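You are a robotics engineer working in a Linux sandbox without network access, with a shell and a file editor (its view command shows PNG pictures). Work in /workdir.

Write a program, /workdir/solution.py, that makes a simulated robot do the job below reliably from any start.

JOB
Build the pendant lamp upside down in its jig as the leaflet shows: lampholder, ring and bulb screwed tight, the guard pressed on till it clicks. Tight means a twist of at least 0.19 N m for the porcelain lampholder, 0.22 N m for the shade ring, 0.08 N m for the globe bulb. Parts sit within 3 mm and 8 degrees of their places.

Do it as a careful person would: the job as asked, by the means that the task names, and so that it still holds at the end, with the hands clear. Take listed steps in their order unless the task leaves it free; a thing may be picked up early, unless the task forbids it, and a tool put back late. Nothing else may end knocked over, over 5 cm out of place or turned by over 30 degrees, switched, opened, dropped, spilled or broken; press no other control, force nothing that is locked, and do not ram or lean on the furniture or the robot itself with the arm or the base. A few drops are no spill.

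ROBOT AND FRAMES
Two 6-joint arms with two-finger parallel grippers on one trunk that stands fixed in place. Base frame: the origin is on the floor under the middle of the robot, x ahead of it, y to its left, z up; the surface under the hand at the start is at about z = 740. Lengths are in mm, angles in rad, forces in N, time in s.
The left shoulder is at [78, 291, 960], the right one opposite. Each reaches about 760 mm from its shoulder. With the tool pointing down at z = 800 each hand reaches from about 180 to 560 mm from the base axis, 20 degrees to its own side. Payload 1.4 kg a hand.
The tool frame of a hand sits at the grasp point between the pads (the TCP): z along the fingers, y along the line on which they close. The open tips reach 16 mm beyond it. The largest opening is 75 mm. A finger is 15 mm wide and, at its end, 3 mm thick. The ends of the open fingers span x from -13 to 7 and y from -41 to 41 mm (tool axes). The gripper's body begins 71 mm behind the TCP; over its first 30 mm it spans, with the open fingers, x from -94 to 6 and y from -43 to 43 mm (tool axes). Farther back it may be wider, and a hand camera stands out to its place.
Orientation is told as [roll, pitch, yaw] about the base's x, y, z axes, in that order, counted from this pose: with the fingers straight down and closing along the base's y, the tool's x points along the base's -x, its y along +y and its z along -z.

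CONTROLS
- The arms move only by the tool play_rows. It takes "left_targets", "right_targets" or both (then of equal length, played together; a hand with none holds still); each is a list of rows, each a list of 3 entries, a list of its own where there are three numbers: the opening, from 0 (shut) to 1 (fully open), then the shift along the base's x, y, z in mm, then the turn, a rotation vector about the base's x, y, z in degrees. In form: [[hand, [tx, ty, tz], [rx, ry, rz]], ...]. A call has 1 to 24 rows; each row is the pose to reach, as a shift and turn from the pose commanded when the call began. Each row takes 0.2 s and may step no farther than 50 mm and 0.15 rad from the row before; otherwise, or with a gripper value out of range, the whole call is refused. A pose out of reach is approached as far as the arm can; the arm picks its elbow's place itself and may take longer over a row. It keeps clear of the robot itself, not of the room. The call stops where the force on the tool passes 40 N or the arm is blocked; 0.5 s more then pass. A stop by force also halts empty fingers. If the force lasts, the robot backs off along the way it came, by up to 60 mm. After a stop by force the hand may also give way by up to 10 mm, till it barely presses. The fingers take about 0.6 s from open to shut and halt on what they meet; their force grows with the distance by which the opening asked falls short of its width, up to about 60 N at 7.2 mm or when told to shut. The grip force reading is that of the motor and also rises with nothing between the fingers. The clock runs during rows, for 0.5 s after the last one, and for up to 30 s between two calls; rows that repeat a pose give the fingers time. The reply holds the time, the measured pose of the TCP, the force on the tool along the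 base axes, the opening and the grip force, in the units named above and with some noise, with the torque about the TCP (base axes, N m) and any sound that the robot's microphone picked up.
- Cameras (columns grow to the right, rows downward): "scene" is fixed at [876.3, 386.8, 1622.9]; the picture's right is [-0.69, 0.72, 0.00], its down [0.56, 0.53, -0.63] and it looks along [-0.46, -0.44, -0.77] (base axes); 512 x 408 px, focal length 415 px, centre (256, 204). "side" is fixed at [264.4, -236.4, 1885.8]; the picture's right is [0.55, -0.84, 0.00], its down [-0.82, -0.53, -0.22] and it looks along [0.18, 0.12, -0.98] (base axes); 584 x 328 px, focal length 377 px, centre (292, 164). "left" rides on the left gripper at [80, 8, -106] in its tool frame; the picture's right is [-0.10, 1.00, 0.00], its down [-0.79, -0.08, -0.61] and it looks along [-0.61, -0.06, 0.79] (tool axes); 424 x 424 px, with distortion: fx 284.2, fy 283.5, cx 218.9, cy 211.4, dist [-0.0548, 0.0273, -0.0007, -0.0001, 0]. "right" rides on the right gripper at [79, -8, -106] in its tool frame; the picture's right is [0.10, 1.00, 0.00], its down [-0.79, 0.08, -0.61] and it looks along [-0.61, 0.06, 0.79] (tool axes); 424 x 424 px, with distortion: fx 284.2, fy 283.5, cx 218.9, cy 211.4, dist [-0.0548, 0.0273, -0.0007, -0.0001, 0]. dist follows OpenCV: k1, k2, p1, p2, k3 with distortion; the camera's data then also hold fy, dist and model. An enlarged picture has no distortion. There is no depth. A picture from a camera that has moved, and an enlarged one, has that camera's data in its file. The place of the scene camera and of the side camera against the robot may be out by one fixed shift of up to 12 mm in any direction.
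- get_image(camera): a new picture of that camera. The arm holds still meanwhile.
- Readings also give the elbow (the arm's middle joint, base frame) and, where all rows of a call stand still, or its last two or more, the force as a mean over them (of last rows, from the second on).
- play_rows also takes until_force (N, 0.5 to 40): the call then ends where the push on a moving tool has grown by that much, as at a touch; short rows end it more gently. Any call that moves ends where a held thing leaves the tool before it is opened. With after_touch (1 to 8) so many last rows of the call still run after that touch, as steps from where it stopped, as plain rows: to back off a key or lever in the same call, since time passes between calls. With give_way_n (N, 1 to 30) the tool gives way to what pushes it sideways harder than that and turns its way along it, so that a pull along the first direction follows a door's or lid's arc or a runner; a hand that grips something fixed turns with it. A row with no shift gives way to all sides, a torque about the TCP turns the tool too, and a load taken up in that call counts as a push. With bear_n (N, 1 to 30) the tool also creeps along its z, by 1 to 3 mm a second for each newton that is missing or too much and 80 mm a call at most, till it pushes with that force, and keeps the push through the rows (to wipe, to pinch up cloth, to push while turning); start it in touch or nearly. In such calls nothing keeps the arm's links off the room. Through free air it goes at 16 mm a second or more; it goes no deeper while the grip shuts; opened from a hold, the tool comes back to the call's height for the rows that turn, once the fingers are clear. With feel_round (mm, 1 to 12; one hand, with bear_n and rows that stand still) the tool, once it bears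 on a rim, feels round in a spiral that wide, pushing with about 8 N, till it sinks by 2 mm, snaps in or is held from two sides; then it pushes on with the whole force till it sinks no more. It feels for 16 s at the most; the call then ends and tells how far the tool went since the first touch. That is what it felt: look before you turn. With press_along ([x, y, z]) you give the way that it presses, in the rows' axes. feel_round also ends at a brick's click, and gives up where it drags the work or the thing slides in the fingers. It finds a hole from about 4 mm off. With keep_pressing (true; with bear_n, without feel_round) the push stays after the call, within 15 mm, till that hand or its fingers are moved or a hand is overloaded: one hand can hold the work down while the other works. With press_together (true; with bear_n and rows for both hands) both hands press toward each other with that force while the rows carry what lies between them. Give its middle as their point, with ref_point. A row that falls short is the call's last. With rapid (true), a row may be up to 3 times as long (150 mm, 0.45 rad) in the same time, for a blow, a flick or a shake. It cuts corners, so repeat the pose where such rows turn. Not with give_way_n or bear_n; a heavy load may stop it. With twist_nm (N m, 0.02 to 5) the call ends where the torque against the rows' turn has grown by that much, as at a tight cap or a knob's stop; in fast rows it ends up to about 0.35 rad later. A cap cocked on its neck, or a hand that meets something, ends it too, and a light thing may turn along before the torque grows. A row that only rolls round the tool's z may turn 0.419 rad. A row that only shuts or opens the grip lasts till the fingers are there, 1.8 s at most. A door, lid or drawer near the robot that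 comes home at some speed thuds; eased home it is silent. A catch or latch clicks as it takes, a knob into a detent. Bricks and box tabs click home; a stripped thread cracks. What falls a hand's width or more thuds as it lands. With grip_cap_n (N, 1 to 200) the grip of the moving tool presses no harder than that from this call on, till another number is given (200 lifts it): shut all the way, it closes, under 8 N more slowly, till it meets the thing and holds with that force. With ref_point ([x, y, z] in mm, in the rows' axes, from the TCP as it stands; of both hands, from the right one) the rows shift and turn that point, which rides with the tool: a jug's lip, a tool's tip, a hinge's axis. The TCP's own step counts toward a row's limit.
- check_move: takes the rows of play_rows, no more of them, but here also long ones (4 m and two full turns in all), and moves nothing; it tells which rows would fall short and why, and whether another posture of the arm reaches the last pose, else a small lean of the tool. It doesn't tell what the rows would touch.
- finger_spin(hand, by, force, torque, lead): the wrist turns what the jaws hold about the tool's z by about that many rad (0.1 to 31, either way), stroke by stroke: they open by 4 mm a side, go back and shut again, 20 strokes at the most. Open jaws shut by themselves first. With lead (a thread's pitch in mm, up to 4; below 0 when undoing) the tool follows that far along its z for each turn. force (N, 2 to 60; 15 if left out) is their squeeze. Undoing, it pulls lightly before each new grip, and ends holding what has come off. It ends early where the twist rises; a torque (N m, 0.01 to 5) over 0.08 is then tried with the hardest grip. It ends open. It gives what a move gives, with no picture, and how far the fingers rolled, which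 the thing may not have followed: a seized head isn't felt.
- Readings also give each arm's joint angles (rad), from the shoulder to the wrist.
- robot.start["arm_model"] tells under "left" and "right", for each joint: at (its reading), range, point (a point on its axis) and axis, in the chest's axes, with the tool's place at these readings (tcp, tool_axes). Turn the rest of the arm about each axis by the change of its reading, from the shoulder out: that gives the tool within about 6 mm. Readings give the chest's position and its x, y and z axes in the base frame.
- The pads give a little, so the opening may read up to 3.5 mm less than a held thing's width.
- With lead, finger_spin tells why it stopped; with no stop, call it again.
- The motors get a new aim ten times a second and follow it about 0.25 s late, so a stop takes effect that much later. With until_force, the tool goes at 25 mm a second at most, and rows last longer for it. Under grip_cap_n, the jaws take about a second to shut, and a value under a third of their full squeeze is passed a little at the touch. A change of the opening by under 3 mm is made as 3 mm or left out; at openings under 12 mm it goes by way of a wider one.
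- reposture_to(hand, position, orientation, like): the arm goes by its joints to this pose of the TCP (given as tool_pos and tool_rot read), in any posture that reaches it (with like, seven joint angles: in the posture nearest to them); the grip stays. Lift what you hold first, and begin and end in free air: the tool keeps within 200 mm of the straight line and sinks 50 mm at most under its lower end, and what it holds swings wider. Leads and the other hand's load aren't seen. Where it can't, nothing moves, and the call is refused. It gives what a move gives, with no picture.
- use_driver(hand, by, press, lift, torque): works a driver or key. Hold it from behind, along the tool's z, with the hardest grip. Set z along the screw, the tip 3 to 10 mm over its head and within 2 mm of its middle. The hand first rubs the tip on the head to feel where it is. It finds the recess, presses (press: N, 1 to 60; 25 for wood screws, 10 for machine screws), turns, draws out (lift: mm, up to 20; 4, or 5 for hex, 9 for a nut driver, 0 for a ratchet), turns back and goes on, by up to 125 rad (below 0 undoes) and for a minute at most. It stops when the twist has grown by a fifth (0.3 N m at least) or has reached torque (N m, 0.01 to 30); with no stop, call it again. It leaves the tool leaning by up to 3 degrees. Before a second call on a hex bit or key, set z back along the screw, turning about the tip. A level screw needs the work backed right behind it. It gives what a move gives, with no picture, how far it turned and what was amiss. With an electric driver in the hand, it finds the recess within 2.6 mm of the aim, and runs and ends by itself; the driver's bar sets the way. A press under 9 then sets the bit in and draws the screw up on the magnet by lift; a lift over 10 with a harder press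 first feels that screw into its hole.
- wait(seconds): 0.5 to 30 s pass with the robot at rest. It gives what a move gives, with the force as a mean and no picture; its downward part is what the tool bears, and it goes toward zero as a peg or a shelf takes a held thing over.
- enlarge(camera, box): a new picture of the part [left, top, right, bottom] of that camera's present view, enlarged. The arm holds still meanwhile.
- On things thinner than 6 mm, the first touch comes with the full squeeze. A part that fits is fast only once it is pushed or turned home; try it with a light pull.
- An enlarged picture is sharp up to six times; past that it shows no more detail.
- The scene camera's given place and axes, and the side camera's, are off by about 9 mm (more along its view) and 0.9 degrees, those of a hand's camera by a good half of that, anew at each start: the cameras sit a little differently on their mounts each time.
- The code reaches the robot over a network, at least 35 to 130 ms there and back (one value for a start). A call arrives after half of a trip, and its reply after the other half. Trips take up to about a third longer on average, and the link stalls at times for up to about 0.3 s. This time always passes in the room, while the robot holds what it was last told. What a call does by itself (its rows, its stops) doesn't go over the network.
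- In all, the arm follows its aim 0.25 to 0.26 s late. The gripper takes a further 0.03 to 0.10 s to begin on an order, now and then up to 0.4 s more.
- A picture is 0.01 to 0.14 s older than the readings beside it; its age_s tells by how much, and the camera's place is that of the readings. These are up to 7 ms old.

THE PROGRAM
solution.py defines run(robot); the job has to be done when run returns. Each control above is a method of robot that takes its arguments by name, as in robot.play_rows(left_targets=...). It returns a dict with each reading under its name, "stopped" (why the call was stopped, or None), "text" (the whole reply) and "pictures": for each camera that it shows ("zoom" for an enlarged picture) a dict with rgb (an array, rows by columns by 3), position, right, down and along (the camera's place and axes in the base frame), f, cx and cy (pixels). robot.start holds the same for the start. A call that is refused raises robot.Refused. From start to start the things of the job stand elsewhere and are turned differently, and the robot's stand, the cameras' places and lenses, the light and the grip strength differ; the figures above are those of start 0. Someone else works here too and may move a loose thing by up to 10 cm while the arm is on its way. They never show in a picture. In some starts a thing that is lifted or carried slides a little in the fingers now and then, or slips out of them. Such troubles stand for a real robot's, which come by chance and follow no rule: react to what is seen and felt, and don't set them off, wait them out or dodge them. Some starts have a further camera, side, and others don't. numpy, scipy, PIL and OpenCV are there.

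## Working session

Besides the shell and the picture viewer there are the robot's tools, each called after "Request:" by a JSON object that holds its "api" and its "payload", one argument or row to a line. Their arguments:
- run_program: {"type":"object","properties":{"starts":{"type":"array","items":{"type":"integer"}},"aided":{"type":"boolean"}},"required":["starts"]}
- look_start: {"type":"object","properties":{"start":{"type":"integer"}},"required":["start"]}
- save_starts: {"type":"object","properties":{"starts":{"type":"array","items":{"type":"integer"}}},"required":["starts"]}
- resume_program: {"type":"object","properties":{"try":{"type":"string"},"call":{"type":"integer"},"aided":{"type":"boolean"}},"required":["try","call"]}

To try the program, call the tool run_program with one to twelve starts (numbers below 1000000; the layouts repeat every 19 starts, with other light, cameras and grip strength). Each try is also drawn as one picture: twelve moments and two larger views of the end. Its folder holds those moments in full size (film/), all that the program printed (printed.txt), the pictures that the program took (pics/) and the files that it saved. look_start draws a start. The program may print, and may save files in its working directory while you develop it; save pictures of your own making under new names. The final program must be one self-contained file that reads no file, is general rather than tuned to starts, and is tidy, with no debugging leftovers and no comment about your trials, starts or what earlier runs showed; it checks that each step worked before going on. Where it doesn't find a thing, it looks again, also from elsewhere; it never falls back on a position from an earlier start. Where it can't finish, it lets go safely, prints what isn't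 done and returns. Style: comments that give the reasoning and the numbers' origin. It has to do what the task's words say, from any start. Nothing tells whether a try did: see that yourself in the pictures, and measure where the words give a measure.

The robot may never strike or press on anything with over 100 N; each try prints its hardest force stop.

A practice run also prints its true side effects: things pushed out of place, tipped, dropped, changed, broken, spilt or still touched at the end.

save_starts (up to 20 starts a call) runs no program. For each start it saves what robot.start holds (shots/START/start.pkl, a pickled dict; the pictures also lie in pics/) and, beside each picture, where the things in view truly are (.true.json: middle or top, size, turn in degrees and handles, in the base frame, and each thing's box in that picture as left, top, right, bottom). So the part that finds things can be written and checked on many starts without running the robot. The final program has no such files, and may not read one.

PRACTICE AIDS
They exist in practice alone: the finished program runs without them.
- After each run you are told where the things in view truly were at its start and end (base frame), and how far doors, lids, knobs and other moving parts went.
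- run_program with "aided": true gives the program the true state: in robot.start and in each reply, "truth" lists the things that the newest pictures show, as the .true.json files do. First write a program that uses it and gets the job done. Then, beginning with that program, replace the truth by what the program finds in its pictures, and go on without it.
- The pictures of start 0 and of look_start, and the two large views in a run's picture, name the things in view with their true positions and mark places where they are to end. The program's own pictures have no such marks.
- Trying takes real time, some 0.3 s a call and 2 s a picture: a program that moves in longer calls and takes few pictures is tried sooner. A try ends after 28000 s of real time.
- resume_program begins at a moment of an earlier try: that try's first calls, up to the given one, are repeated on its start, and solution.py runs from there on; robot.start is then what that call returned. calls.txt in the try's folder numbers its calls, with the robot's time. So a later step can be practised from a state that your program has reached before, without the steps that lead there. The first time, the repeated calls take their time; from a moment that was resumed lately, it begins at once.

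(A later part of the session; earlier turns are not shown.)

```bash
cd /workdir && wc -l src/*.py && ls tools exp runs | head -120
```

```text
   16 src/00_head.py
  245 src/10_geometry.py
   99 src/20_parts.py
  222 src/30_vision.py
  180 src/40_arm.py
  113 src/50_bench.py
  258 src/60_finding.py
  248 src/70_handling.py
  280 src/80_job.py
 1661 total
exp:
e1.py
e10.py
e11.py
e12.py
e13.py
e2.py
e3.py
e4.py
e5.py
e6.py
e7.py
e8.py
e9.py
full.py
look.py
shapes.py
survey.py
turn.py

runs:
002_start7
003_start0
004_start0
004_start13
004_start17
004_start9
005_start3
006_start3
007_start3
008_start3
009_start19
009_start20
009_start21
009_start24
009_start25
009_start32
009_start35
009_start36
010_start22
011_start19
011_start20
011_start21
011_start32
011_start35
011_start36
012_start19
013_start19
014_start19
015_start19
016_start19
017_start19
018_start19
019_start19
020_start19
021_start19
022_start19
023_start19
024_start19
025_start19
026_start19
027_start19
028_start19
029_start19
030_start19
031_start0
031_start1
032_start0
032_start1
032_start2
032_start3
032_start4
032_start5
032_start6
032_start7

tools:
build.sh
dev.py
fits.py
geofit.py
kin0.py
layouts.pkl
mont.py
off.py
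plan_test.py
shapefit.py
sum.sh
tap.py
```

```bash
cd /workdir && cat src/00_head.py src/10_geometry.py src/20_parts.py
```

```text
"""Build the pendant lamp upside down in its jig."""
from collections import namedtuple
from contextlib import suppress
from functools import cache, cached_property, partial
from itertools import product

import cv2
import numpy as np
from numpy.linalg import norm
from scipy import ndimage
from scipy.interpolate import PchipInterpolator
from scipy.optimize import least_squares
from scipy.sparse.csgraph import dijkstra
from scipy.spatial.transform import Rotation

RAD = np.pi / 180

# ---------------------------------------------------------------------------
# Frames and the arm's kinematics. Most of these work on whole stacks of poses.
# ---------------------------------------------------------------------------

TABLE = 740.0                      # height of the table top, from the task sheet
UP = np.array([0.0, 0.0, 1.0])
DOWN = np.diag([-1.0, 1.0, -1.0])  # the tool's axes when its orientation reads zero


def rot_about(axis, angle):
    i, j = (axis + 1) % 3, (axis + 2) % 3
    rot = np.zeros(np.shape(angle) + (3, 3))
    rot[..., axis, axis] = 1
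    rot[..., i, i] = rot[..., j, j] = np.cos(angle)
    rot[..., j, i], rot[..., i, j] = np.sin(angle), -np.sin(angle)
    return rot


rot_x, rot_y, rot_z = (partial(rot_about, axis) for axis in range(3))


def rot_of(vector):
    return Rotation.from_rotvec(np.array(vector, float)).as_matrix()


def vector_of(rot):
    return Rotation.from_matrix(np.array(rot)).as_rotvec()


def rotate(rot, v):
    return (rot @ np.asarray(v, float)[..., None])[..., 0]


def unit(v):
    return v / (norm(v, axis=-1, keepdims=True) + 1e-12)


def angle_between(a, b):
    """In degrees."""
    return np.degrees(np.arctan2(norm(np.cross(a, b), axis=-1), np.sum(a * b, -1)))


def swing(a, b):
    """The smallest rotation that takes direction a to direction b."""
    return rot_of(unit(np.cross(a, b)) * angle_between(a, b) * RAD)


class Pose:
    """A frame: its origin p and its axes R (as columns) in the frame above."""

    def __init__(self, p=(0, 0, 0), R=np.eye(3)):
        stack = np.broadcast_shapes(np.shape(p)[:-1], np.shape(R)[:-2])
        self.p, self.R = np.zeros(stack + (3,)) + p, np.zeros(stack + (3, 3)) + R

    def __getitem__(self, index):
        return Pose(self.p[index], self.R[index])

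    def __mul__(self, other):
        return Pose(self.p + rotate(self.R, other.p), self.R @ other.R)

    def inv(self):
        back = self.R.swapaxes(-1, -2)
        return Pose(-rotate(back, self.p), back)

    def out(self, points):
        """Points of this frame in the frame above."""
        turned = np.asarray(points, float) @ self.R.swapaxes(-1, -2)
        return turned + (self.p[..., None, :] if np.ndim(points) > 1 else self.p)

    def into(self, points):
        return (np.asarray(points, float) - self.p) @ self.R

    def shifted(self, by):
        return Pose(self.p + by, self.R)

    def turned(self, rot, about):
        return Pose(about + rotate(rot, self.p - about), rot @ self.R)

    def spun(self, degrees):
        """Turned about its own z."""
        return Pose(self.p, self.R @ rot_z(np.asarray(degrees) * RAD))

    def toward(self, other, parts):
        """The poses at these parts (0 to 1) of the straight way to another pose."""
        turns = rot_of(np.multiply.outer(parts, vector_of(other.R @ self.R.T)))
        return Pose(self.p + np.multiply.outer(parts, other.p - self.p), turns @ self.R)

    @property
    def axis(self):
        return self.R[..., 2]


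# Link lengths, read off robot.start["arm_model"]; both arms are alike. The TCP lies
# 44 mm beside the last joint's axis, on the camera's side.
SHOULDER, UPPER_ARM, WRIST = 20.0, 264.0, 73.9
FOREARM = np.array([-60.0, 0.0, 245.0])
HAND = np.array([44.2, 0.0, 166.3])
# The joints' ranges. The elbow is kept 12 degrees short of straight, where a
# millimetre of reach would take a wide swing of the joints.
LOW = np.array([-2.58, -1.535, 0.45, -1.535, -1.535, -2.059])
HIGH = np.array([2.58, 2.059, 3.0, 1.535, 1.535, 2.059])


def links(q):
    """The frames of the elbow, the wrist and the tool at joint angles q, measured from
    the first joint's axis at shoulder height."""
    pan = rot_z(q[..., 0])
    upper = pan @ rot_y(q[..., 1])
    elbow = Pose(pan[..., 0] * SHOULDER + upper[..., 2] * UPPER_ARM, upper @ rot_y(q[..., 2]))
    wrist = Pose(elbow.out(FOREARM), elbow.R @ rot_y(q[..., 3]))
    hand = wrist.R @ rot_x(q[..., 4]) @ rot_z(q[..., 5])
    return elbow, wrist, Pose(wrist.p + wrist.axis * WRIST + hand @ HAND, hand)


def joints(tool):
    """The inverse of links, elbow up. Beyond the arm's reach the elbow comes out
    straight, which is outside its range above."""
    w = tool.p - tool.R @ HAND
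    pan = np.arctan2(w[..., 1], w[..., 0])
    m = rot_z(-pan) @ tool.R
    pitch = np.arctan2(m[..., 0, 2], m[..., 2, 2]) % (2 * np.pi)
    r = np.hypot(w[..., 0], w[..., 1]) - SHOULDER - WRIST * np.sin(pitch)
    z = w[..., 2] - WRIST * np.cos(pitch)
    fore = norm(FOREARM)
    bend = np.arccos(np.clip((r * r + z * z - UPPER_ARM ** 2 - fore ** 2) / (2 * UPPER_ARM * fore), -1, 1))
    lift = np.arctan2(r, z) - np.arctan2(fore * np.sin(bend), UPPER_ARM + fore * np.cos(bend))
    elbow = bend + np.arctan2(-FOREARM[0], FOREARM[2])
    return np.stack([pan, lift, elbow, pitch - lift - elbow,
                     np.arcsin(np.clip(-m[..., 1, 2], -1, 1)), np.arctan2(m[..., 1, 0], m[..., 1, 1])], -1)


# ---------------------------------------------------------------------------
# Solids: each gives its distance from points, and the edges that an eye would see
# ---------------------------------------------------------------------------

def polygon_edges(corners, step=1.5):
    """Points along a closed polygon, and the direction of the edge at each."""
    points, along = [], []
    for a, b in zip(corners, np.roll(corners, -1, 0)):
        n = max(2, int(norm(b - a) / step))
        points.append(a + np.outer((np.arange(n) + 0.5) / n, b - a))
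        along.append(np.tile(unit(b - a), (n, 1)))
    return np.vstack(points), np.vstack(along)


def circle(radius, z, n, start=0.0):
    a = start + np.arange(n) * 2 * np.pi / n
    return np.c_[radius * np.cos(a), radius * np.sin(a), np.full(n, float(z))]


class Turned:
    """A solid of revolution about z.

    The profile runs anticlockwise through (radius, height) corners. A corner with a
    third entry is a crease that shows in pictures even where it is no silhouette.
    """
    CELL, PAD = 0.5, 60.0

    def __init__(self, profile):
        self.corners = np.array([c[:2] for c in profile], float)
        self.crease = np.array([len(c) > 2 for c in profile])
        self.radius, self.height = self.corners.max(0)
        size = (np.array([self.height + 2 * self.PAD, self.radius + self.PAD]) / self.CELL).astype(int)
        inside = np.zeros(size, np.uint8)
        cv2.fillPoly(inside, [np.round((self.corners + [0, self.PAD]) / self.CELL * 16).astype(np.int32)], 1, shift=4)
        depth = ndimage.distance_transform_edt(inside) - 1
        self.grid = self.CELL * np.where(inside, -depth, ndimage.distance_transform_edt(1 - inside))

    @cached_property
    def skin(self):
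        """Points all over its corners."""
        return np.vstack([circle(r, z, int(r / 3) + 8) for r, z in self.corners])

    def distance(self, points):
        """True within PAD of the solid; farther off it gives PAD or more."""
        rows, columns = self.grid.shape
        row = np.clip((points[..., 2] + self.PAD) / self.CELL + 0.5, 0, rows - 1)
        column = np.minimum(np.hypot(points[..., 0], points[..., 1]) / self.CELL + 0.5, columns - 1)
        return self.grid[row.astype(int), column.astype(int)]

    def edges(self, eye):
        a, step = self.corners, np.roll(self.corners, -1, 0) - self.corners
        normal = unit(np.c_[step[:, 1], -step[:, 0]])
        reach, bearing = np.hypot(eye[0], eye[1]), np.arctan2(eye[1], eye[0])
        # A face is turned to the eye where slope * cos(angle - bearing) + rest > 0.
        slope = normal[:, 0] * reach
        rest = normal[:, 1] * (eye[2] - a[:, 1]) - normal[:, 0] * a[:, 0]
        ring = circle(1.0, 0, 180, bearing)
        facing = slope[:, None] * np.cos(np.arange(180) * 2 * RAD) + rest[:, None] > 0
        before = np.roll(facing, 1, 0)
        convex = (np.roll(normal, 1, 0) * step).sum(1) < 0
        shows = ((facing != before) & convex[:, None]) | (facing & before & self.crease[:, None])
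        i, j = np.nonzero(shows & (a[:, :1] > 1))
        points, along = [ring[j] * a[i, :1] + UP * a[i, 1:]], [np.cross(UP, ring[j])]
        for k in np.nonzero((np.abs(rest) < np.abs(slope)) & (normal[:, 0] > 0))[0]:
            n = int(norm(step[k]) / 1.5) + 1
            rz = a[k] + np.outer((np.arange(n) + 0.5) / n, step[k])
            for side in (-1, 1):
                out = rot_z(bearing + side * np.arccos(-rest[k] / slope[k]))[:, 0]
                points.append(out * rz[:, :1] + UP * rz[:, 1:])
                along.append(np.tile(unit(out * step[k, 0] + UP * step[k, 1]), (n, 1)))
        return np.vstack(points), np.vstack(along)


class Prism:
    """An upright prism over a convex polygon, whose corners run anticlockwise."""

    def __init__(self, corners, bottom, top):
        self.corners = np.array(corners, float)[:, :2] @ np.eye(2, 3)
        self.normals = unit(np.cross(np.roll(self.corners, -1, 0) - self.corners, UP))
        self.radius, self.bottom, self.height = norm(self.corners, axis=1).max(), bottom, top

    def distance(self, points):
        aside = (points @ self.normals.T - (self.corners * self.normals).sum(1)).max(-1)
        beyond = np.maximum(points[..., 2] - self.height, self.bottom - points[..., 2])
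        return np.where((aside > 0) & (beyond > 0), np.hypot(aside, beyond), np.maximum(aside, beyond))

    def edges(self, eye):
        low, high = self.corners + UP * self.bottom, self.corners + UP * self.height
        found = [polygon_edges(c) for c in [low, high, *np.stack([low, high], 1)]]
        return np.vstack([f[0] for f in found]), np.vstack([f[1] for f in found])


def box(length, width, height):
    return Prism(np.array([(-1, -1), (1, -1), (1, 1), (-1, 1)]) * [length / 2, width / 2], 0, height)


class Group:
    """Several solids as one, with marks on them (outlines of holes and screw heads)."""

    def __init__(self, solids, marks=()):
        self.solids, self.marks = solids, [polygon_edges(m) for m in marks]
        self.radius, self.height = max(s.radius for s in solids), max(s.height for s in solids)

    @cached_property
    def skin(self):
        return np.vstack([s.skin for s in self.solids])

    def distance(self, points):
        return np.min([s.distance(points) for s in self.solids], 0)

    def edges(self, eye):
        found = [s.edges(eye) for s in self.solids] + self.marks
        return np.vstack([f[0] for f in found]), np.vstack([f[1] for f in found])

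# ---------------------------------------------------------------------------
# The things. Their sizes were measured in close pictures; z runs from the end that
# is lowest in the finished lamp.
# ---------------------------------------------------------------------------

def smooth(radii, heights, n):
    z = np.linspace(heights[0], heights[-1], n)
    return list(zip(PchipInterpolator(heights, radii)(z), z))


BOWL = smooth([46, 66.8, 76.1, 87.5, 95.3, 99.7, 100], [0, 8, 18, 30, 45, 60, 75], 16)
GLOBE = [(23.5 * np.cos(a), 62.5 + 23.5 * np.sin(a)) for a in np.linspace(0.1, np.pi / 2, 12)]
HOOP = Turned([(103, 0), (105.5, 0), (105.5, 10.8, 1), (95.2, 10.8, 1), (95.2, 8.2), (103, 8.2)])
HUB = Turned([(0, 41), (12.6, 41), (12.6, 61.5), (11, 63, 1), (0, 63)])
BOSS_TOP = 41.0

SHAPES = {
    "jig": Group([box(140, 160, 17), Turned([(0, 17), (38, 17, 1), (38, BOSS_TOP, 1), (0, BOSS_TOP)])],
                 [circle(13.2, BOSS_TOP, 6)] + [circle(4.1, 17.5, 12) + [x, y, 0] for x in (-56, 56) for y in (-66, 66)]),
    "block": Group([box(190, 72, 30)], [circle(14.1, 30, 30) + [x, 0, 0] for x in (-50, 50)]),
    "cup": Turned([(0, 0), (9.5, 0), (12.1, 2.6), (12.1, 20), (22.7, 20), (27, 24, 1), (27, 60, 1), (19, 60, 1),
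                   (17.4, 57.5), (17.4, 38), (0, 38)]),
    "lampholder": Turned([(0, 0), (16, 0), (17, 1.1), (17, 15), (27, 15), (27, 20, 1), (20, 20),
                          (20, 54.3), (18, 58), (15, 58), (13.4, 56), (13.4, 36), (0, 36)]),
    "gasket": Turned([(21.1, 0), (28, 0), (28, 7, 1), (21.1, 7), (20.6, 6.5, 1), (20.6, 0.5)]),
    "shade": Turned([(21.1, 0)] + BOWL[:-1] + [(100, 75, 1)] + [(r - 1.5, z) for r, z in BOWL[:0:-1]]
                    + [(45.2, 2, 1), (21.1, 2, 1)]),
    "ring": Turned([(21.9, 0), (28, 0), (28, 15.1, 1), (21.9, 15.1), (20.75, 14), (20.75, 1.1)]),
    "bulb": Turned([(0, 0), (7.2, 0), (13.1, 4.2), (13.1, 22.6, 1)]
                   + smooth([13.9, 14.6, 17.1, 20.4, 22.75, 23.5], [23.1, 30, 38, 46, 54, 62.5], 15) + GLOBE),
    "guard": Group([HOOP, HUB]),
}
# What a hand has to keep clear of, where that is more than shows: the guard's six wires
# are taken as a closed shell.
BULK = {**SHAPES, "guard": Group([HOOP, HUB, Turned([(12, 41), (60, 34), (88, 20), (98, 5), (103, 10), (92, 27),
                                                     (64, 40), (12, 46)])])}

# The leans (degrees of a thing's z from upright) at which it can come to rest.
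LEANS = {"cup": (0, 90, 56, 180), "lampholder": (0, 102, 55, 180), "bulb": (80, 0)}

# Colours as bounds on log(red / green), log(blue / green) and log brightness, each less
# that of the wood, which takes out the light and the camera's cast.
COLOURS = {
    "white": ((-0.27, 0.13, -0.45), (0.0, 0.42, 2)),
    "black": ((-0.5, 0.10, -5), (0.03, 0.9, -0.6)),
    "red": ((0.35, -0.5, -1.8), (3, 0.25, 0.4)),
    "brass": ((-0.2, -3, -0.9), (0.25, -0.13, 2)),
    "brown": ((0.05, -0.14, -1.4), (0.3, 0.14, -0.4)),
    "hollow": ((0.02, -0.5, -2.8), (0.35, -0.02, -0.65)),
}

# How a thing shows from above: in its colour all round a circle of one radius at some
# height, and not so on circles of other radii.
Patch = namedtuple("Patch", "colour height radius clear")
PATCHES = {
    "jig": Patch("brown", 17, 60, (24, 125)),
    "block": Patch("hollow", 30, 7, (24,)),
    "cup": Patch("black", 38, 15, (52,)),
    "lampholder": Patch("white", 28, 18, (46,)),
    "gasket": Patch("red", 5, 24.5, (10, 38)),
    "shade": Patch("white", 75, 70, (118,)),
    "ring": Patch("brass", 10, 24.5, (8, 42)),
    "bulb": Patch("white", 30, 11, (44,)),
    "guard": Patch("brass", 8, 100, (82, 118)),
}


class Thing:
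    def __init__(self, kind, pose, shape=None):
        self.kind, self.pose = kind, pose
        self.shape, self.bulk = shape or SHAPES[kind], shape or BULK[kind]

    @property
    def middle(self):
        return self.pose.out(UP * self.shape.height / 2)

    @property
    def size(self):
        """The radius of a ball about its middle that holds it."""
        return np.hypot(self.shape.radius, self.shape.height / 2)


def resting(kind, spot, lean=0, heading=0):
    """The pose of a part that rests on the table with its middle over a spot."""
    R = rot_z(heading * RAD) @ rot_y(lean * RAD)
    r, z = np.hypot(*BULK[kind].skin[:, :2].T), BULK[kind].skin[:, 2]
    foot = np.asarray(spot) - R[:, 2] * SHAPES[kind].height / 2
    return Pose([foot[0], foot[1], TABLE - np.min(z * R[2, 2] - r * np.sin(lean * RAD))], R)


def settled(kind, pose):
    """A measured pose, set right if it is close to one in which the part rests on the table."""
    x, y, _ = pose.axis
    for lean in LEANS.get(kind, (0,)):
        rest = resting(kind, pose.out(UP * SHAPES[kind].height / 2), lean, np.degrees(np.arctan2(y, x)))
        if angle_between(rest.axis, pose.axis) < 4 and norm(rest.p - pose.p) < 5:
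            return rest
    return pose
```

```bash
cd /workdir && cat src/30_vision.py src/40_arm.py
```

```text
# ---------------------------------------------------------------------------
# Pictures: fitting a solid's outline to the edges in them
# ---------------------------------------------------------------------------

class View:
    """An enlarged (so undistorted) picture that an arm took at joint angles q, with a mask
    of what the robot's own fingers leave free."""

    def __init__(self, picture, arm, q):
        self.rgb = picture["rgb"].astype(np.float32)
        self.f = picture["f"]
        self.centre = np.array([picture["cx"], picture["cy"]]) - 0.5
        self.arm, self.q, self.camera = arm, q, arm.camera(q)
        self.free = np.zeros(self.rgb.shape[:2], np.uint8)
        self.free[3:-3, 3:-3] = 1
        # Colour steps count more than steps in brightness, which shadows make too.
        mix = np.array([[0.33, 0.33, 0.33], [1.2, -1.2, 0], [0, 1.2, -1.2]], np.float32)
        blurred = cv2.GaussianBlur(self.rgb, (0, 0), 0.9) @ mix.T
        level = cv2.GaussianBlur(blurred[..., 0], (0, 0), 8)[..., None] + 25
        self.slope_u = cv2.Sobel(blurred, cv2.CV_32F, 1, 0) / (8 * level)
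        self.slope_v = cv2.Sobel(blurred, cv2.CV_32F, 0, 1) / (8 * level)
        red, green, blue = cv2.split(np.log(cv2.GaussianBlur(self.rgb, (0, 0), 0.7) + 8))
        self.tone = cv2.merge([red - green, blue - green, (red + green + blue) / 3])

    def project(self, points):
        c = self.camera.into(points)
        return c[..., :2] / np.maximum(c[..., 2:], 1.0) * self.f + self.centre

    def scale_at(self, point):
        """Pixels per millimetre at a point."""
        return self.f / max(self.camera.into(point)[2], 1.0)

    def hide(self, points):
        """Mask the convex hull of points."""
        hull = cv2.convexHull(np.clip(self.project(points), -4000, 4000).astype(np.int32))
        cv2.fillConvexPoly(self.free, hull, 0)

    def is_free(self, uv):
        return sample(self.free, uv, cv2.INTER_NEAREST) > 0

    def shows(self, colour):
        low, high = np.array(COLOURS[colour]) + self.arm.wood
        return np.all((self.tone > low) & (self.tone < high), -1).astype(np.float32)

    @cached_property
    def edge_maps(self):
        """For eight directions, at half size, how much each place looks like an edge
        (0 to 1). What is hidden counts a little, as it speaks neither for nor against."""
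        maps = []
        for nu, nv, _ in circle(1, 0, 16)[:8].astype(np.float32):
            step = norm(self.slope_u * nu + self.slope_v * nv, axis=-1) - norm(self.slope_u * nv - self.slope_v * nu, axis=-1)
            step = cv2.dilate(np.maximum(step, 0), np.ones((3, 3)))
            merit = np.where(self.free, step ** 2 / (step ** 2 + (1.5 * EDGE) ** 2), 0.2)
            maps.append(cv2.GaussianBlur(merit[::2, ::2], (0, 0), 0.7))
        return maps

    def edge_strength(self, uv, normal):
        """How sharply the colour steps along the normals, less its step across them."""
        du, dv = sample(self.slope_u, uv), sample(self.slope_v, uv)
        nu, nv = normal[..., :1], normal[..., 1:]
        return np.maximum(norm(du * nu + dv * nv, axis=-1) - norm(du * nv - dv * nu, axis=-1), 0)


def sample(image, uv, mode=cv2.INTER_LINEAR):
    """The image's values at the pixels uv; zero outside it."""
    grid = np.asarray(uv, np.float32).reshape(len(uv), -1, 2)
    values = cv2.remap(image, grid[..., 0], grid[..., 1], mode)
    return values.reshape(np.shape(uv)[:-1] + image.shape[2:])


def outline(view, solid, pose, others=()):
    """The solid's edge points that the view can show, about one in every four pixels,
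    their normals in the picture, and whether each has the solid itself behind it.
    others are (solid, pose) pairs that may hide it."""
    points, along = solid.edges(pose.into(view.camera.p))
    points, along = pose.out(points), along @ pose.R.T
    uv = view.project(points)
    keep = np.unique(np.floor(uv / 4) @ [1, 4096], return_index=True)[1]
    points, along = points[keep], along[keep]
    steps = np.r_[1.5:30:1.5, 30:200:2.5]
    rays = unit(view.camera.p - points)[:, None] * steps[:, None]
    # A ray starts on the surface; farther on, a near miss counts as a hit, so that the
    # steps can't jump a thin wall.
    limit = np.where(steps < 16, -0.3, 0.4)
    seen = np.all(solid.distance(pose.into(points[:, None] + rays)) > limit, 1)
    for other, place in others:
        seen &= other.distance(place.into(points[:, None] + rays)).min(1) > 0.7
    points, along, rays = points[seen], along[seen], rays[seen]
    plane = np.cross(along, points - view.camera.p) @ view.camera.R
    return points, unit(plane[:, :2]), np.any(solid.distance(pose.into(points[:, None] - rays)) < limit, 1)


# A colour step of 1.5 % of the brightness per pixel is about what wood grain and noise
# reach; a part's edge is several times stronger.
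EDGE = 0.015


def best_shift(view, points, normals, within):
    """The shift (mm, across the view) that lays the outline on the most edges."""
    scale = view.scale_at(points.mean(0))
    reach = int(within * scale / 2) + 1
    bins = np.round(np.arctan2(normals[:, 1], normals[:, 0]) / np.pi * 8).astype(int) % 8
    uv = np.round(view.project(points) / 2).astype(int)
    size = np.array(view.free.shape[::-1]) // 2
    usable = np.all((uv > -reach) & (uv < size + reach), 1)
    votes = np.zeros((2 * reach + 1, 2 * reach + 1), np.float32)
    for b in set(bins):
        merit = np.pad(view.edge_maps[b], 2 * reach, constant_values=0.2)
        for u, v in uv[usable & (bins == b)] + reach:
            votes += merit[v:v + 2 * reach + 1, u:u + 2 * reach + 1]
    v, u = np.unravel_index(votes.argmax(), votes.shape)
    return view.camera.R[:, :2] @ (np.array([u, v]) - reach) * 2 / scale


def match_edges(view, points, normals, spread):
    """For each outline point, the offset (pixels) of the likeliest edge along its
    normal, and that edge's strength (zero where the point is masked or finds none)."""
    reach = int(2.5 * spread) + 2
    offsets = np.arange(-reach, reach + 0.1, 0.5)
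    uv = view.project(points)[:, None] + normals[:, None] * offsets[:, None]
    side = np.c_[-normals[:, 1], normals[:, 0]][:, None]
    strength = np.mean([view.edge_strength(uv + k * side, normals[:, None]) for k in (-1.5, 0, 1.5)], 0)
    strength = ndimage.gaussian_filter1d(strength, 1.0, axis=1)
    left, mid, right = strength[:, :-2], strength[:, 1:-1], strength[:, 2:]
    peak = (mid >= left) & (mid > right) & view.is_free(uv)[:, 1:-1]
    merit = peak * mid / (mid + 3 * EDGE) * np.exp(-0.5 * (offsets[1:-1] / spread) ** 2)
    pick = np.arange(len(points)), merit.argmax(1)
    fraction = (left[pick] - right[pick]) / np.minimum(left[pick] - 2 * mid[pick] + right[pick], -1e-9) / 2
    return offsets[1:-1][pick[1]] + 0.5 * np.clip(fraction, -1, 1), mid[pick] * peak[pick]


Fit = namedtuple("Fit", "pose support count covariance")


def fit_pose(views, solid, pose, slack, search=0.0, others=()):
    """Move a solid from a guessed pose till its outline lies on the pictures' edges.

    slack: how far the guess may be off, as shifts along (mm) and turns about (degrees)
    the frame's x, y and z. search: first look for the outline within so many mm.
    The support of the result is the share of its outline that lies on an edge.
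    """
    slack = np.array(slack, float) * [1, 1, 1, RAD, RAD, RAD] + 1e-6
    middle = UP * solid.height / 2
    if search:
        points, normals, _ = outline(views[0], solid, pose, others)
        if len(points) >= 10:
            shift = best_shift(views[0], points, normals, search)
            # Slide along the line of sight to where the guess allows the solid best.
            ray = unit(pose.out(middle) + shift - views[0].camera.p)
            shift -= ray * np.sum(ray * shift / slack[:3] ** 2) / np.sum(ray ** 2 / slack[:3] ** 2)
            pose = pose.shifted(shift)
    moved = np.zeros(6)
    for spread in (8, 6, 5, 4, 3, 2.5, 2, 1.5, 1.5):
        normal_matrix, pull = np.diag(1 / slack ** 2), -moved / slack ** 2
        pivot, hits, count = pose.out(middle), 0, 0
        for view in views:
            points, normals, inner = outline(view, solid, pose, others)
            free = view.is_free(view.project(points)) if len(points) else []
            points, normals, inner = points[free], normals[free], inner[free]
            if len(points) < 10:
                continue
            offset, strength = match_edges(view, points, normals, spread)
            c = view.camera.into(points)
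            push = view.f / c[:, 2:] * np.c_[normals, -(normals * c[:, :2]).sum(1) / c[:, 2]] @ view.camera.R.T
            jacobian = np.c_[push, np.cross(points - pivot, push)]
            # Neighbouring points err alike, so six of them count as one reading to a pixel.
            weight = strength ** 2 / (strength ** 2 + EDGE ** 2) / (1 + (2 * offset / spread) ** 2) / 6
            normal_matrix += jacobian.T @ (jacobian * weight[:, None])
            pull += jacobian.T @ (weight * offset)
            # An inner edge may have like colours on both sides, so a miss there says little.
            hit = (strength > EDGE) & (np.abs(offset) < max(1.5, 0.45 * view.scale_at(pivot)))
            hits += hit.sum()
            count += np.where(inner & ~hit, 0.35, 1).sum()
        step = np.linalg.solve(normal_matrix, pull)
        moved += step
        pose = pose.turned(rot_of(step[3:]), pivot).shifted(step[:3])
    return Fit(pose, hits / max(count, 1), count, np.linalg.inv(normal_matrix))


# ---------------------------------------------------------------------------
# Maps of the table's colours, for finding where to look closer
# ---------------------------------------------------------------------------

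CELL = 3.0
# All of the table that either hand can reach.
MAP = np.stack([*np.meshgrid(np.arange(-90, 930, CELL), np.arange(-900, 900, CELL), indexing="ij")], -1) @ np.eye(2, 3) + UP * TABLE


def wood_tone(views):
    """The table's tone. Most of what is reddish or yellowish is wood, and the table is
    the brighter part of it; the floor is darker."""
    tones = np.vstack([view.tone[view.free > 0][::7] for view in views])
    tones = tones[tones[:, 0] - tones[:, 1] > 0.15]
    return np.median(tones[tones[:, 2] > np.percentile(tones[:, 2], 45)], 0)


def lay_flat(view, colour, height):
    """Where on the map, at some height, the view shows a colour, and where it sees at all."""
    uv = view.project(MAP + UP * height)
    free = view.is_free(uv).astype(np.float32)
    return sample(view.shows(colour), uv) * free, free


def round_mean(image, radius):
    reach = int(radius / CELL) + 2
    kernel = np.maximum(1 - np.abs(np.hypot(*np.mgrid[-reach:reach + 1, -reach:reach + 1]) - radius / CELL), 0)
    return cv2.filter2D(image, -1, kernel / kernel.sum())


def likely_spots(views, patch, count):
    """The places on the table that look most like a patch, as (likeness, point)."""
    flat = [lay_flat(view, patch.colour, patch.height) for view in views]
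    shown, free = np.sum(flat, 0)
    share = [round_mean(shown, r) / (round_mean(free, r) + 0.25) for r in (patch.radius, *patch.clear)]
    likeness = cv2.GaussianBlur(share[0] - np.max(share[1:], 0), (0, 0), 0.7)
    spots = []
    while len(spots) < count and likeness.max() > 0.12:
        spot = MAP[np.unravel_index(likeness.argmax(), likeness.shape)]
        spots.append((likeness.max(), spot))
        likeness[norm(MAP - spot, axis=-1) < max(patch.radius, 35)] = 0
    return spots

# ---------------------------------------------------------------------------
# One arm: its true pose from its readings, its moves and its camera
# ---------------------------------------------------------------------------

OPEN = 75.0  # the largest opening

# The gripper as balls (x, y, z, radius) in the tool frame, measured in pictures of it.
# A finger's y counts from its inner face.
FINGER_END = np.array([(5.5, 1.5, 14.5, 1.5), (-2.5, 1.5, 14.5, 1.5), (4.5, 2.5, 6, 2.5), (-10, 2.5, 5, 2.5),
                       (3, 4, -8, 4), (-9, 4, -8, 4), (-21, 4, -8, 4)])
FINGER_ROOT = np.array([(0, 7, -24, 7), (-18, 7, -24, 7), (-37, 7, -26, 7), (-4, 12, -45, 11), (-26, 12, -45, 11),
                        (-48, 12, -43, 11), (-68, 12, -48, 11), (-85, 12, -53, 11)])
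PALM = np.array([(x, y, -67, 13) for x in (-83, -57, -31, -6) for y in (-29, 0, 29)])
BEHIND = np.array([(-44, 0, -100, 30), (-44, 0, -140, 30), (-85, 0, -90, 14),
                   (20, 0, -113, 8), (50, 0, -113, 8), (81, 0, -114, 19)])
# The wrist's motors in the wrist's frame, and the forearm in the elbow's.
WRIST_BALLS = np.array([(0, 0, 0, 45), (0, 0, 74, 40), (-70, 0, 74, 40)])
FOREARM_BALLS = np.array([(-60, 0, 100, 38), (-60, 0, 170, 38)])
ALL_WAYS = unit(np.array(list(product((-1.0, 0.0, 1.0), repeat=3))))


def finger(balls, opening, side):
    return (balls + [0, opening / 2, 0, 0]) * [1, side, 1, 1]


def camera_pose(picture):
    axes = np.c_[picture["right"], picture["down"], picture["along"]]
    return Pose(picture["position"], Rotation.from_matrix(axes).as_matrix())


class Setback(Exception):
    """A step didn't go as planned."""


class Arm:
    """Joint angles q are always those of the readings; poses are always true ones.

    errors turns the one into the other. It holds the offsets of the six joints, the
    shift (3) and tilt (2) of the arm's stand, and the shift (3) and turn (3) of the
    camera on its mount.
    """

    def __init__(self, robot, name):
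        self.robot, self.name, self.reply = robot, name, robot.start
        self.base = robot.start["chest position"] + np.array(robot.start["arm_model"][name]["point"][0]) * [1, 1, 0]
        self.outward = np.sign(self.base[1])
        picture = robot.start["pictures"][name]
        self.mount = self.pose_as_read().inv() * camera_pose(picture).shifted(-self.base)
        self.lens = {key: picture[key] for key in ("f", "cx", "cy")}
        self.size = len(picture["rgb"])
        self.errors = np.zeros(17)
        self.wood = None     # the table's tone in its camera
        self.opening = OPEN  # as ordered; 0 while it grips
        self.held = None     # the thing in the fingers
        self.hold = None     # its pose in the tool's frame
        self.gripped = 0     # the width at which the fingers took it
        self.heard = ""

    def reads(self, what):
        return np.array(self.reply[f"{self.name}_{what}"])

    def pose_as_read(self):
        return Pose(self.reads("tool_pos") - self.base, Rotation.from_euler("xyz", self.reads("tool_rot")).as_matrix() @ DOWN)

    @property
    def q(self):
        return joints(self.pose_as_read())

    @property
    def tool(self):
        return self.frames(self.q)[2]

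    def stand(self):
        return Pose(self.base + self.errors[6:9], rot_x(self.errors[9]) @ rot_y(self.errors[10]))

    def frames(self, q):
        stand = self.stand()
        return [stand * frame for frame in links(q + self.errors[:6])]

    def solve(self, tool):
        return joints(self.stand().inv() * tool) - self.errors[:6]

    def eye(self):
        """The camera's pose in the tool's frame."""
        return self.mount * Pose(self.errors[11:14], rot_of(self.errors[14:]))

    def camera(self, q):
        return self.frames(q)[2] * self.eye()

    def posture(self, pan, radius, height, pitch):
        """Joint angles with the arm swung outward by pan and the fingers pitched outward."""
        turn = rot_z(pan * RAD * self.outward)
        return joints(Pose(turn @ [radius, 0, height - self.base[2]], turn @ rot_y(-pitch * RAD) @ DOWN))

    def range_of(self, point):
        return norm((point - self.base)[..., :2], axis=-1)

    def leeway(self, q):
        """How far (rad) the joints are from their limits, both as read and in truth. The
        arm may swing 65 degrees toward the other one, which is parked beyond that."""
        both = np.stack([q, q + self.errors[:6]])
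        return np.minimum(np.minimum(both - LOW, HIGH - both).min((0, -1)), 65 * RAD + q[..., 0] * self.outward)

    def balls(self, q, opening):
        """Centres and radii of the balls that stand for the hand and forearm. The radii
        hold a margin, which grows from nothing at the fingertips."""
        fingers = [finger(balls, opening, side) for balls in (FINGER_END, FINGER_ROOT) for side in (-1, 1)]
        hand = np.vstack(fingers + [PALM, BEHIND])
        elbow, wrist, tool = self.frames(q)
        centres = np.concatenate([tool.out(hand[:, :3]), wrist.out(WRIST_BALLS[:, :3]), elbow.out(FOREARM_BALLS[:, :3])], -2)
        return centres, np.r_[hand[:, 3] + np.clip(-hand[:, 2] / 20, 0, 5), WRIST_BALLS[:, 3] + 8, FOREARM_BALLS[:, 3] + 8]

    def play(self, path, **how):
        """Play joint angles as rows. Rows count from the commanded pose, which the tool
        trails a little, so counting from the pose as read takes out the last call's lag."""
        here, poses = self.pose_as_read(), links(np.array(path))[2]
        turns = np.degrees(vector_of(poses.R @ here.R.T))
        rows = [[self.opening / OPEN, shift.tolist(), turn.tolist()] for shift, turn in zip(poses.p - here.p, turns)]
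        self.reply = self.robot.play_rows(**{self.name + "_targets": rows}, **how)
        self.heard += self.reply.get("heard") or ""
        debug("play", self)
        if self.held:
            self.held.pose = self.tool * self.hold
            if self.reads("width") < 0.5 * self.gripped:
                kind, self.held = self.held.kind, None
                raise Setback(f"the {kind} has slipped out of the fingers")
        return self.reply["stopped"]

    def follow(self, corners):
        """Go through free air along straight lines in joint space, and come to rest."""
        corners = np.vstack([self.q, corners])
        fine = np.vstack([np.linspace(a, b, 200) for a, b in zip(corners, corners[1:])])
        tool = links(fine)[2]
        turn = norm(np.diff(tool.R, axis=0), axis=(1, 2)) / np.sqrt(2)
        # A row may step 50 mm and 0.15 rad; these steps leave room for the lag.
        rows = np.r_[0, np.cumsum(np.maximum(norm(np.diff(tool.p, axis=0), axis=1) / 32, turn / 0.11))]
        n = int(rows[-1]) + 2
        path = fine[np.searchsorted(rows, np.linspace(0, rows[-1], n + 1)[1:] - 1e-9)]
        for part in np.array_split(path, n // 22 + 1):
            stopped = self.play(np.vstack([part, part[-1:], part[-1:]]))
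            if stopped or norm(self.pose_as_read().p - links(part[-1])[2].p) > 12:
                raise Setback(f"the {self.name} arm was held up on its way")

    def glide(self, goal, step=12.0, rest=2, **how):
        """Take the tool straight to a pose, in rows of a few mm or a third as many degrees."""
        here = self.tool
        n = int(max(norm(goal.p - here.p), 3 * norm(vector_of(goal.R @ here.R.T)) / RAD) / step) + 1
        n = min(n, 24 - rest)
        return self.play(self.solve(here.toward(goal, np.minimum(np.arange(1, n + rest + 1) / n, 1))), **how)

    def set_jaws(self, opening, force=60):
        """Open to a width, or with opening 0 grip with a force. Returns the width reached."""
        self.opening = min(opening, OPEN)
        self.play([self.q] * 4, grip_cap_n=force)
        return float(self.reads("width"))

    def look(self, point=None, radius=None):
        """A View of a ball about a point, or of all that the camera sees."""
        box = np.array([0, 0, self.size, self.size], float)
        if point is not None:
            c = self.camera(self.q).into(point)
            depth = max(c[2], 50)
            middle = c[:2] / depth * self.lens["f"] + [self.lens["cx"], self.lens["cy"]]
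            half = np.clip(radius * norm(c) / depth ** 2 * self.lens["f"], self.size / 10, self.size / 2)
            middle = np.clip(middle, half, self.size - half)
            box = np.r_[middle - half, middle + half]
        picture = self.robot.enlarge(camera=self.name, box=np.round(box).tolist())["pictures"]["zoom"]
        q = joints((camera_pose(picture) * self.mount.inv()).shifted(-self.base))
        view = View(picture, self, q)
        # The mask needs a wider margin as long as the camera's mount is unknown.
        tool, margin = self.frames(q)[2], 1.5 if self.errors.any() else 5.0
        pieces = [PALM * [1, 4, 1, 1]]  # the fingers' racks stand out sideways
        for side in (-1, 1):
            end, root = (finger(balls, self.reads("width"), side) for balls in (FINGER_END, FINGER_ROOT))
            pieces += [end, np.vstack([end[-3:], root, root[3:] - [0, 0, 18, 0]])]
        for balls in pieces:
            skin = balls[:, None, :3] + (balls[:, None, 3:] + margin) * ALL_WAYS
            view.hide(tool.out(skin.reshape(-1, 3)))
        return view
```

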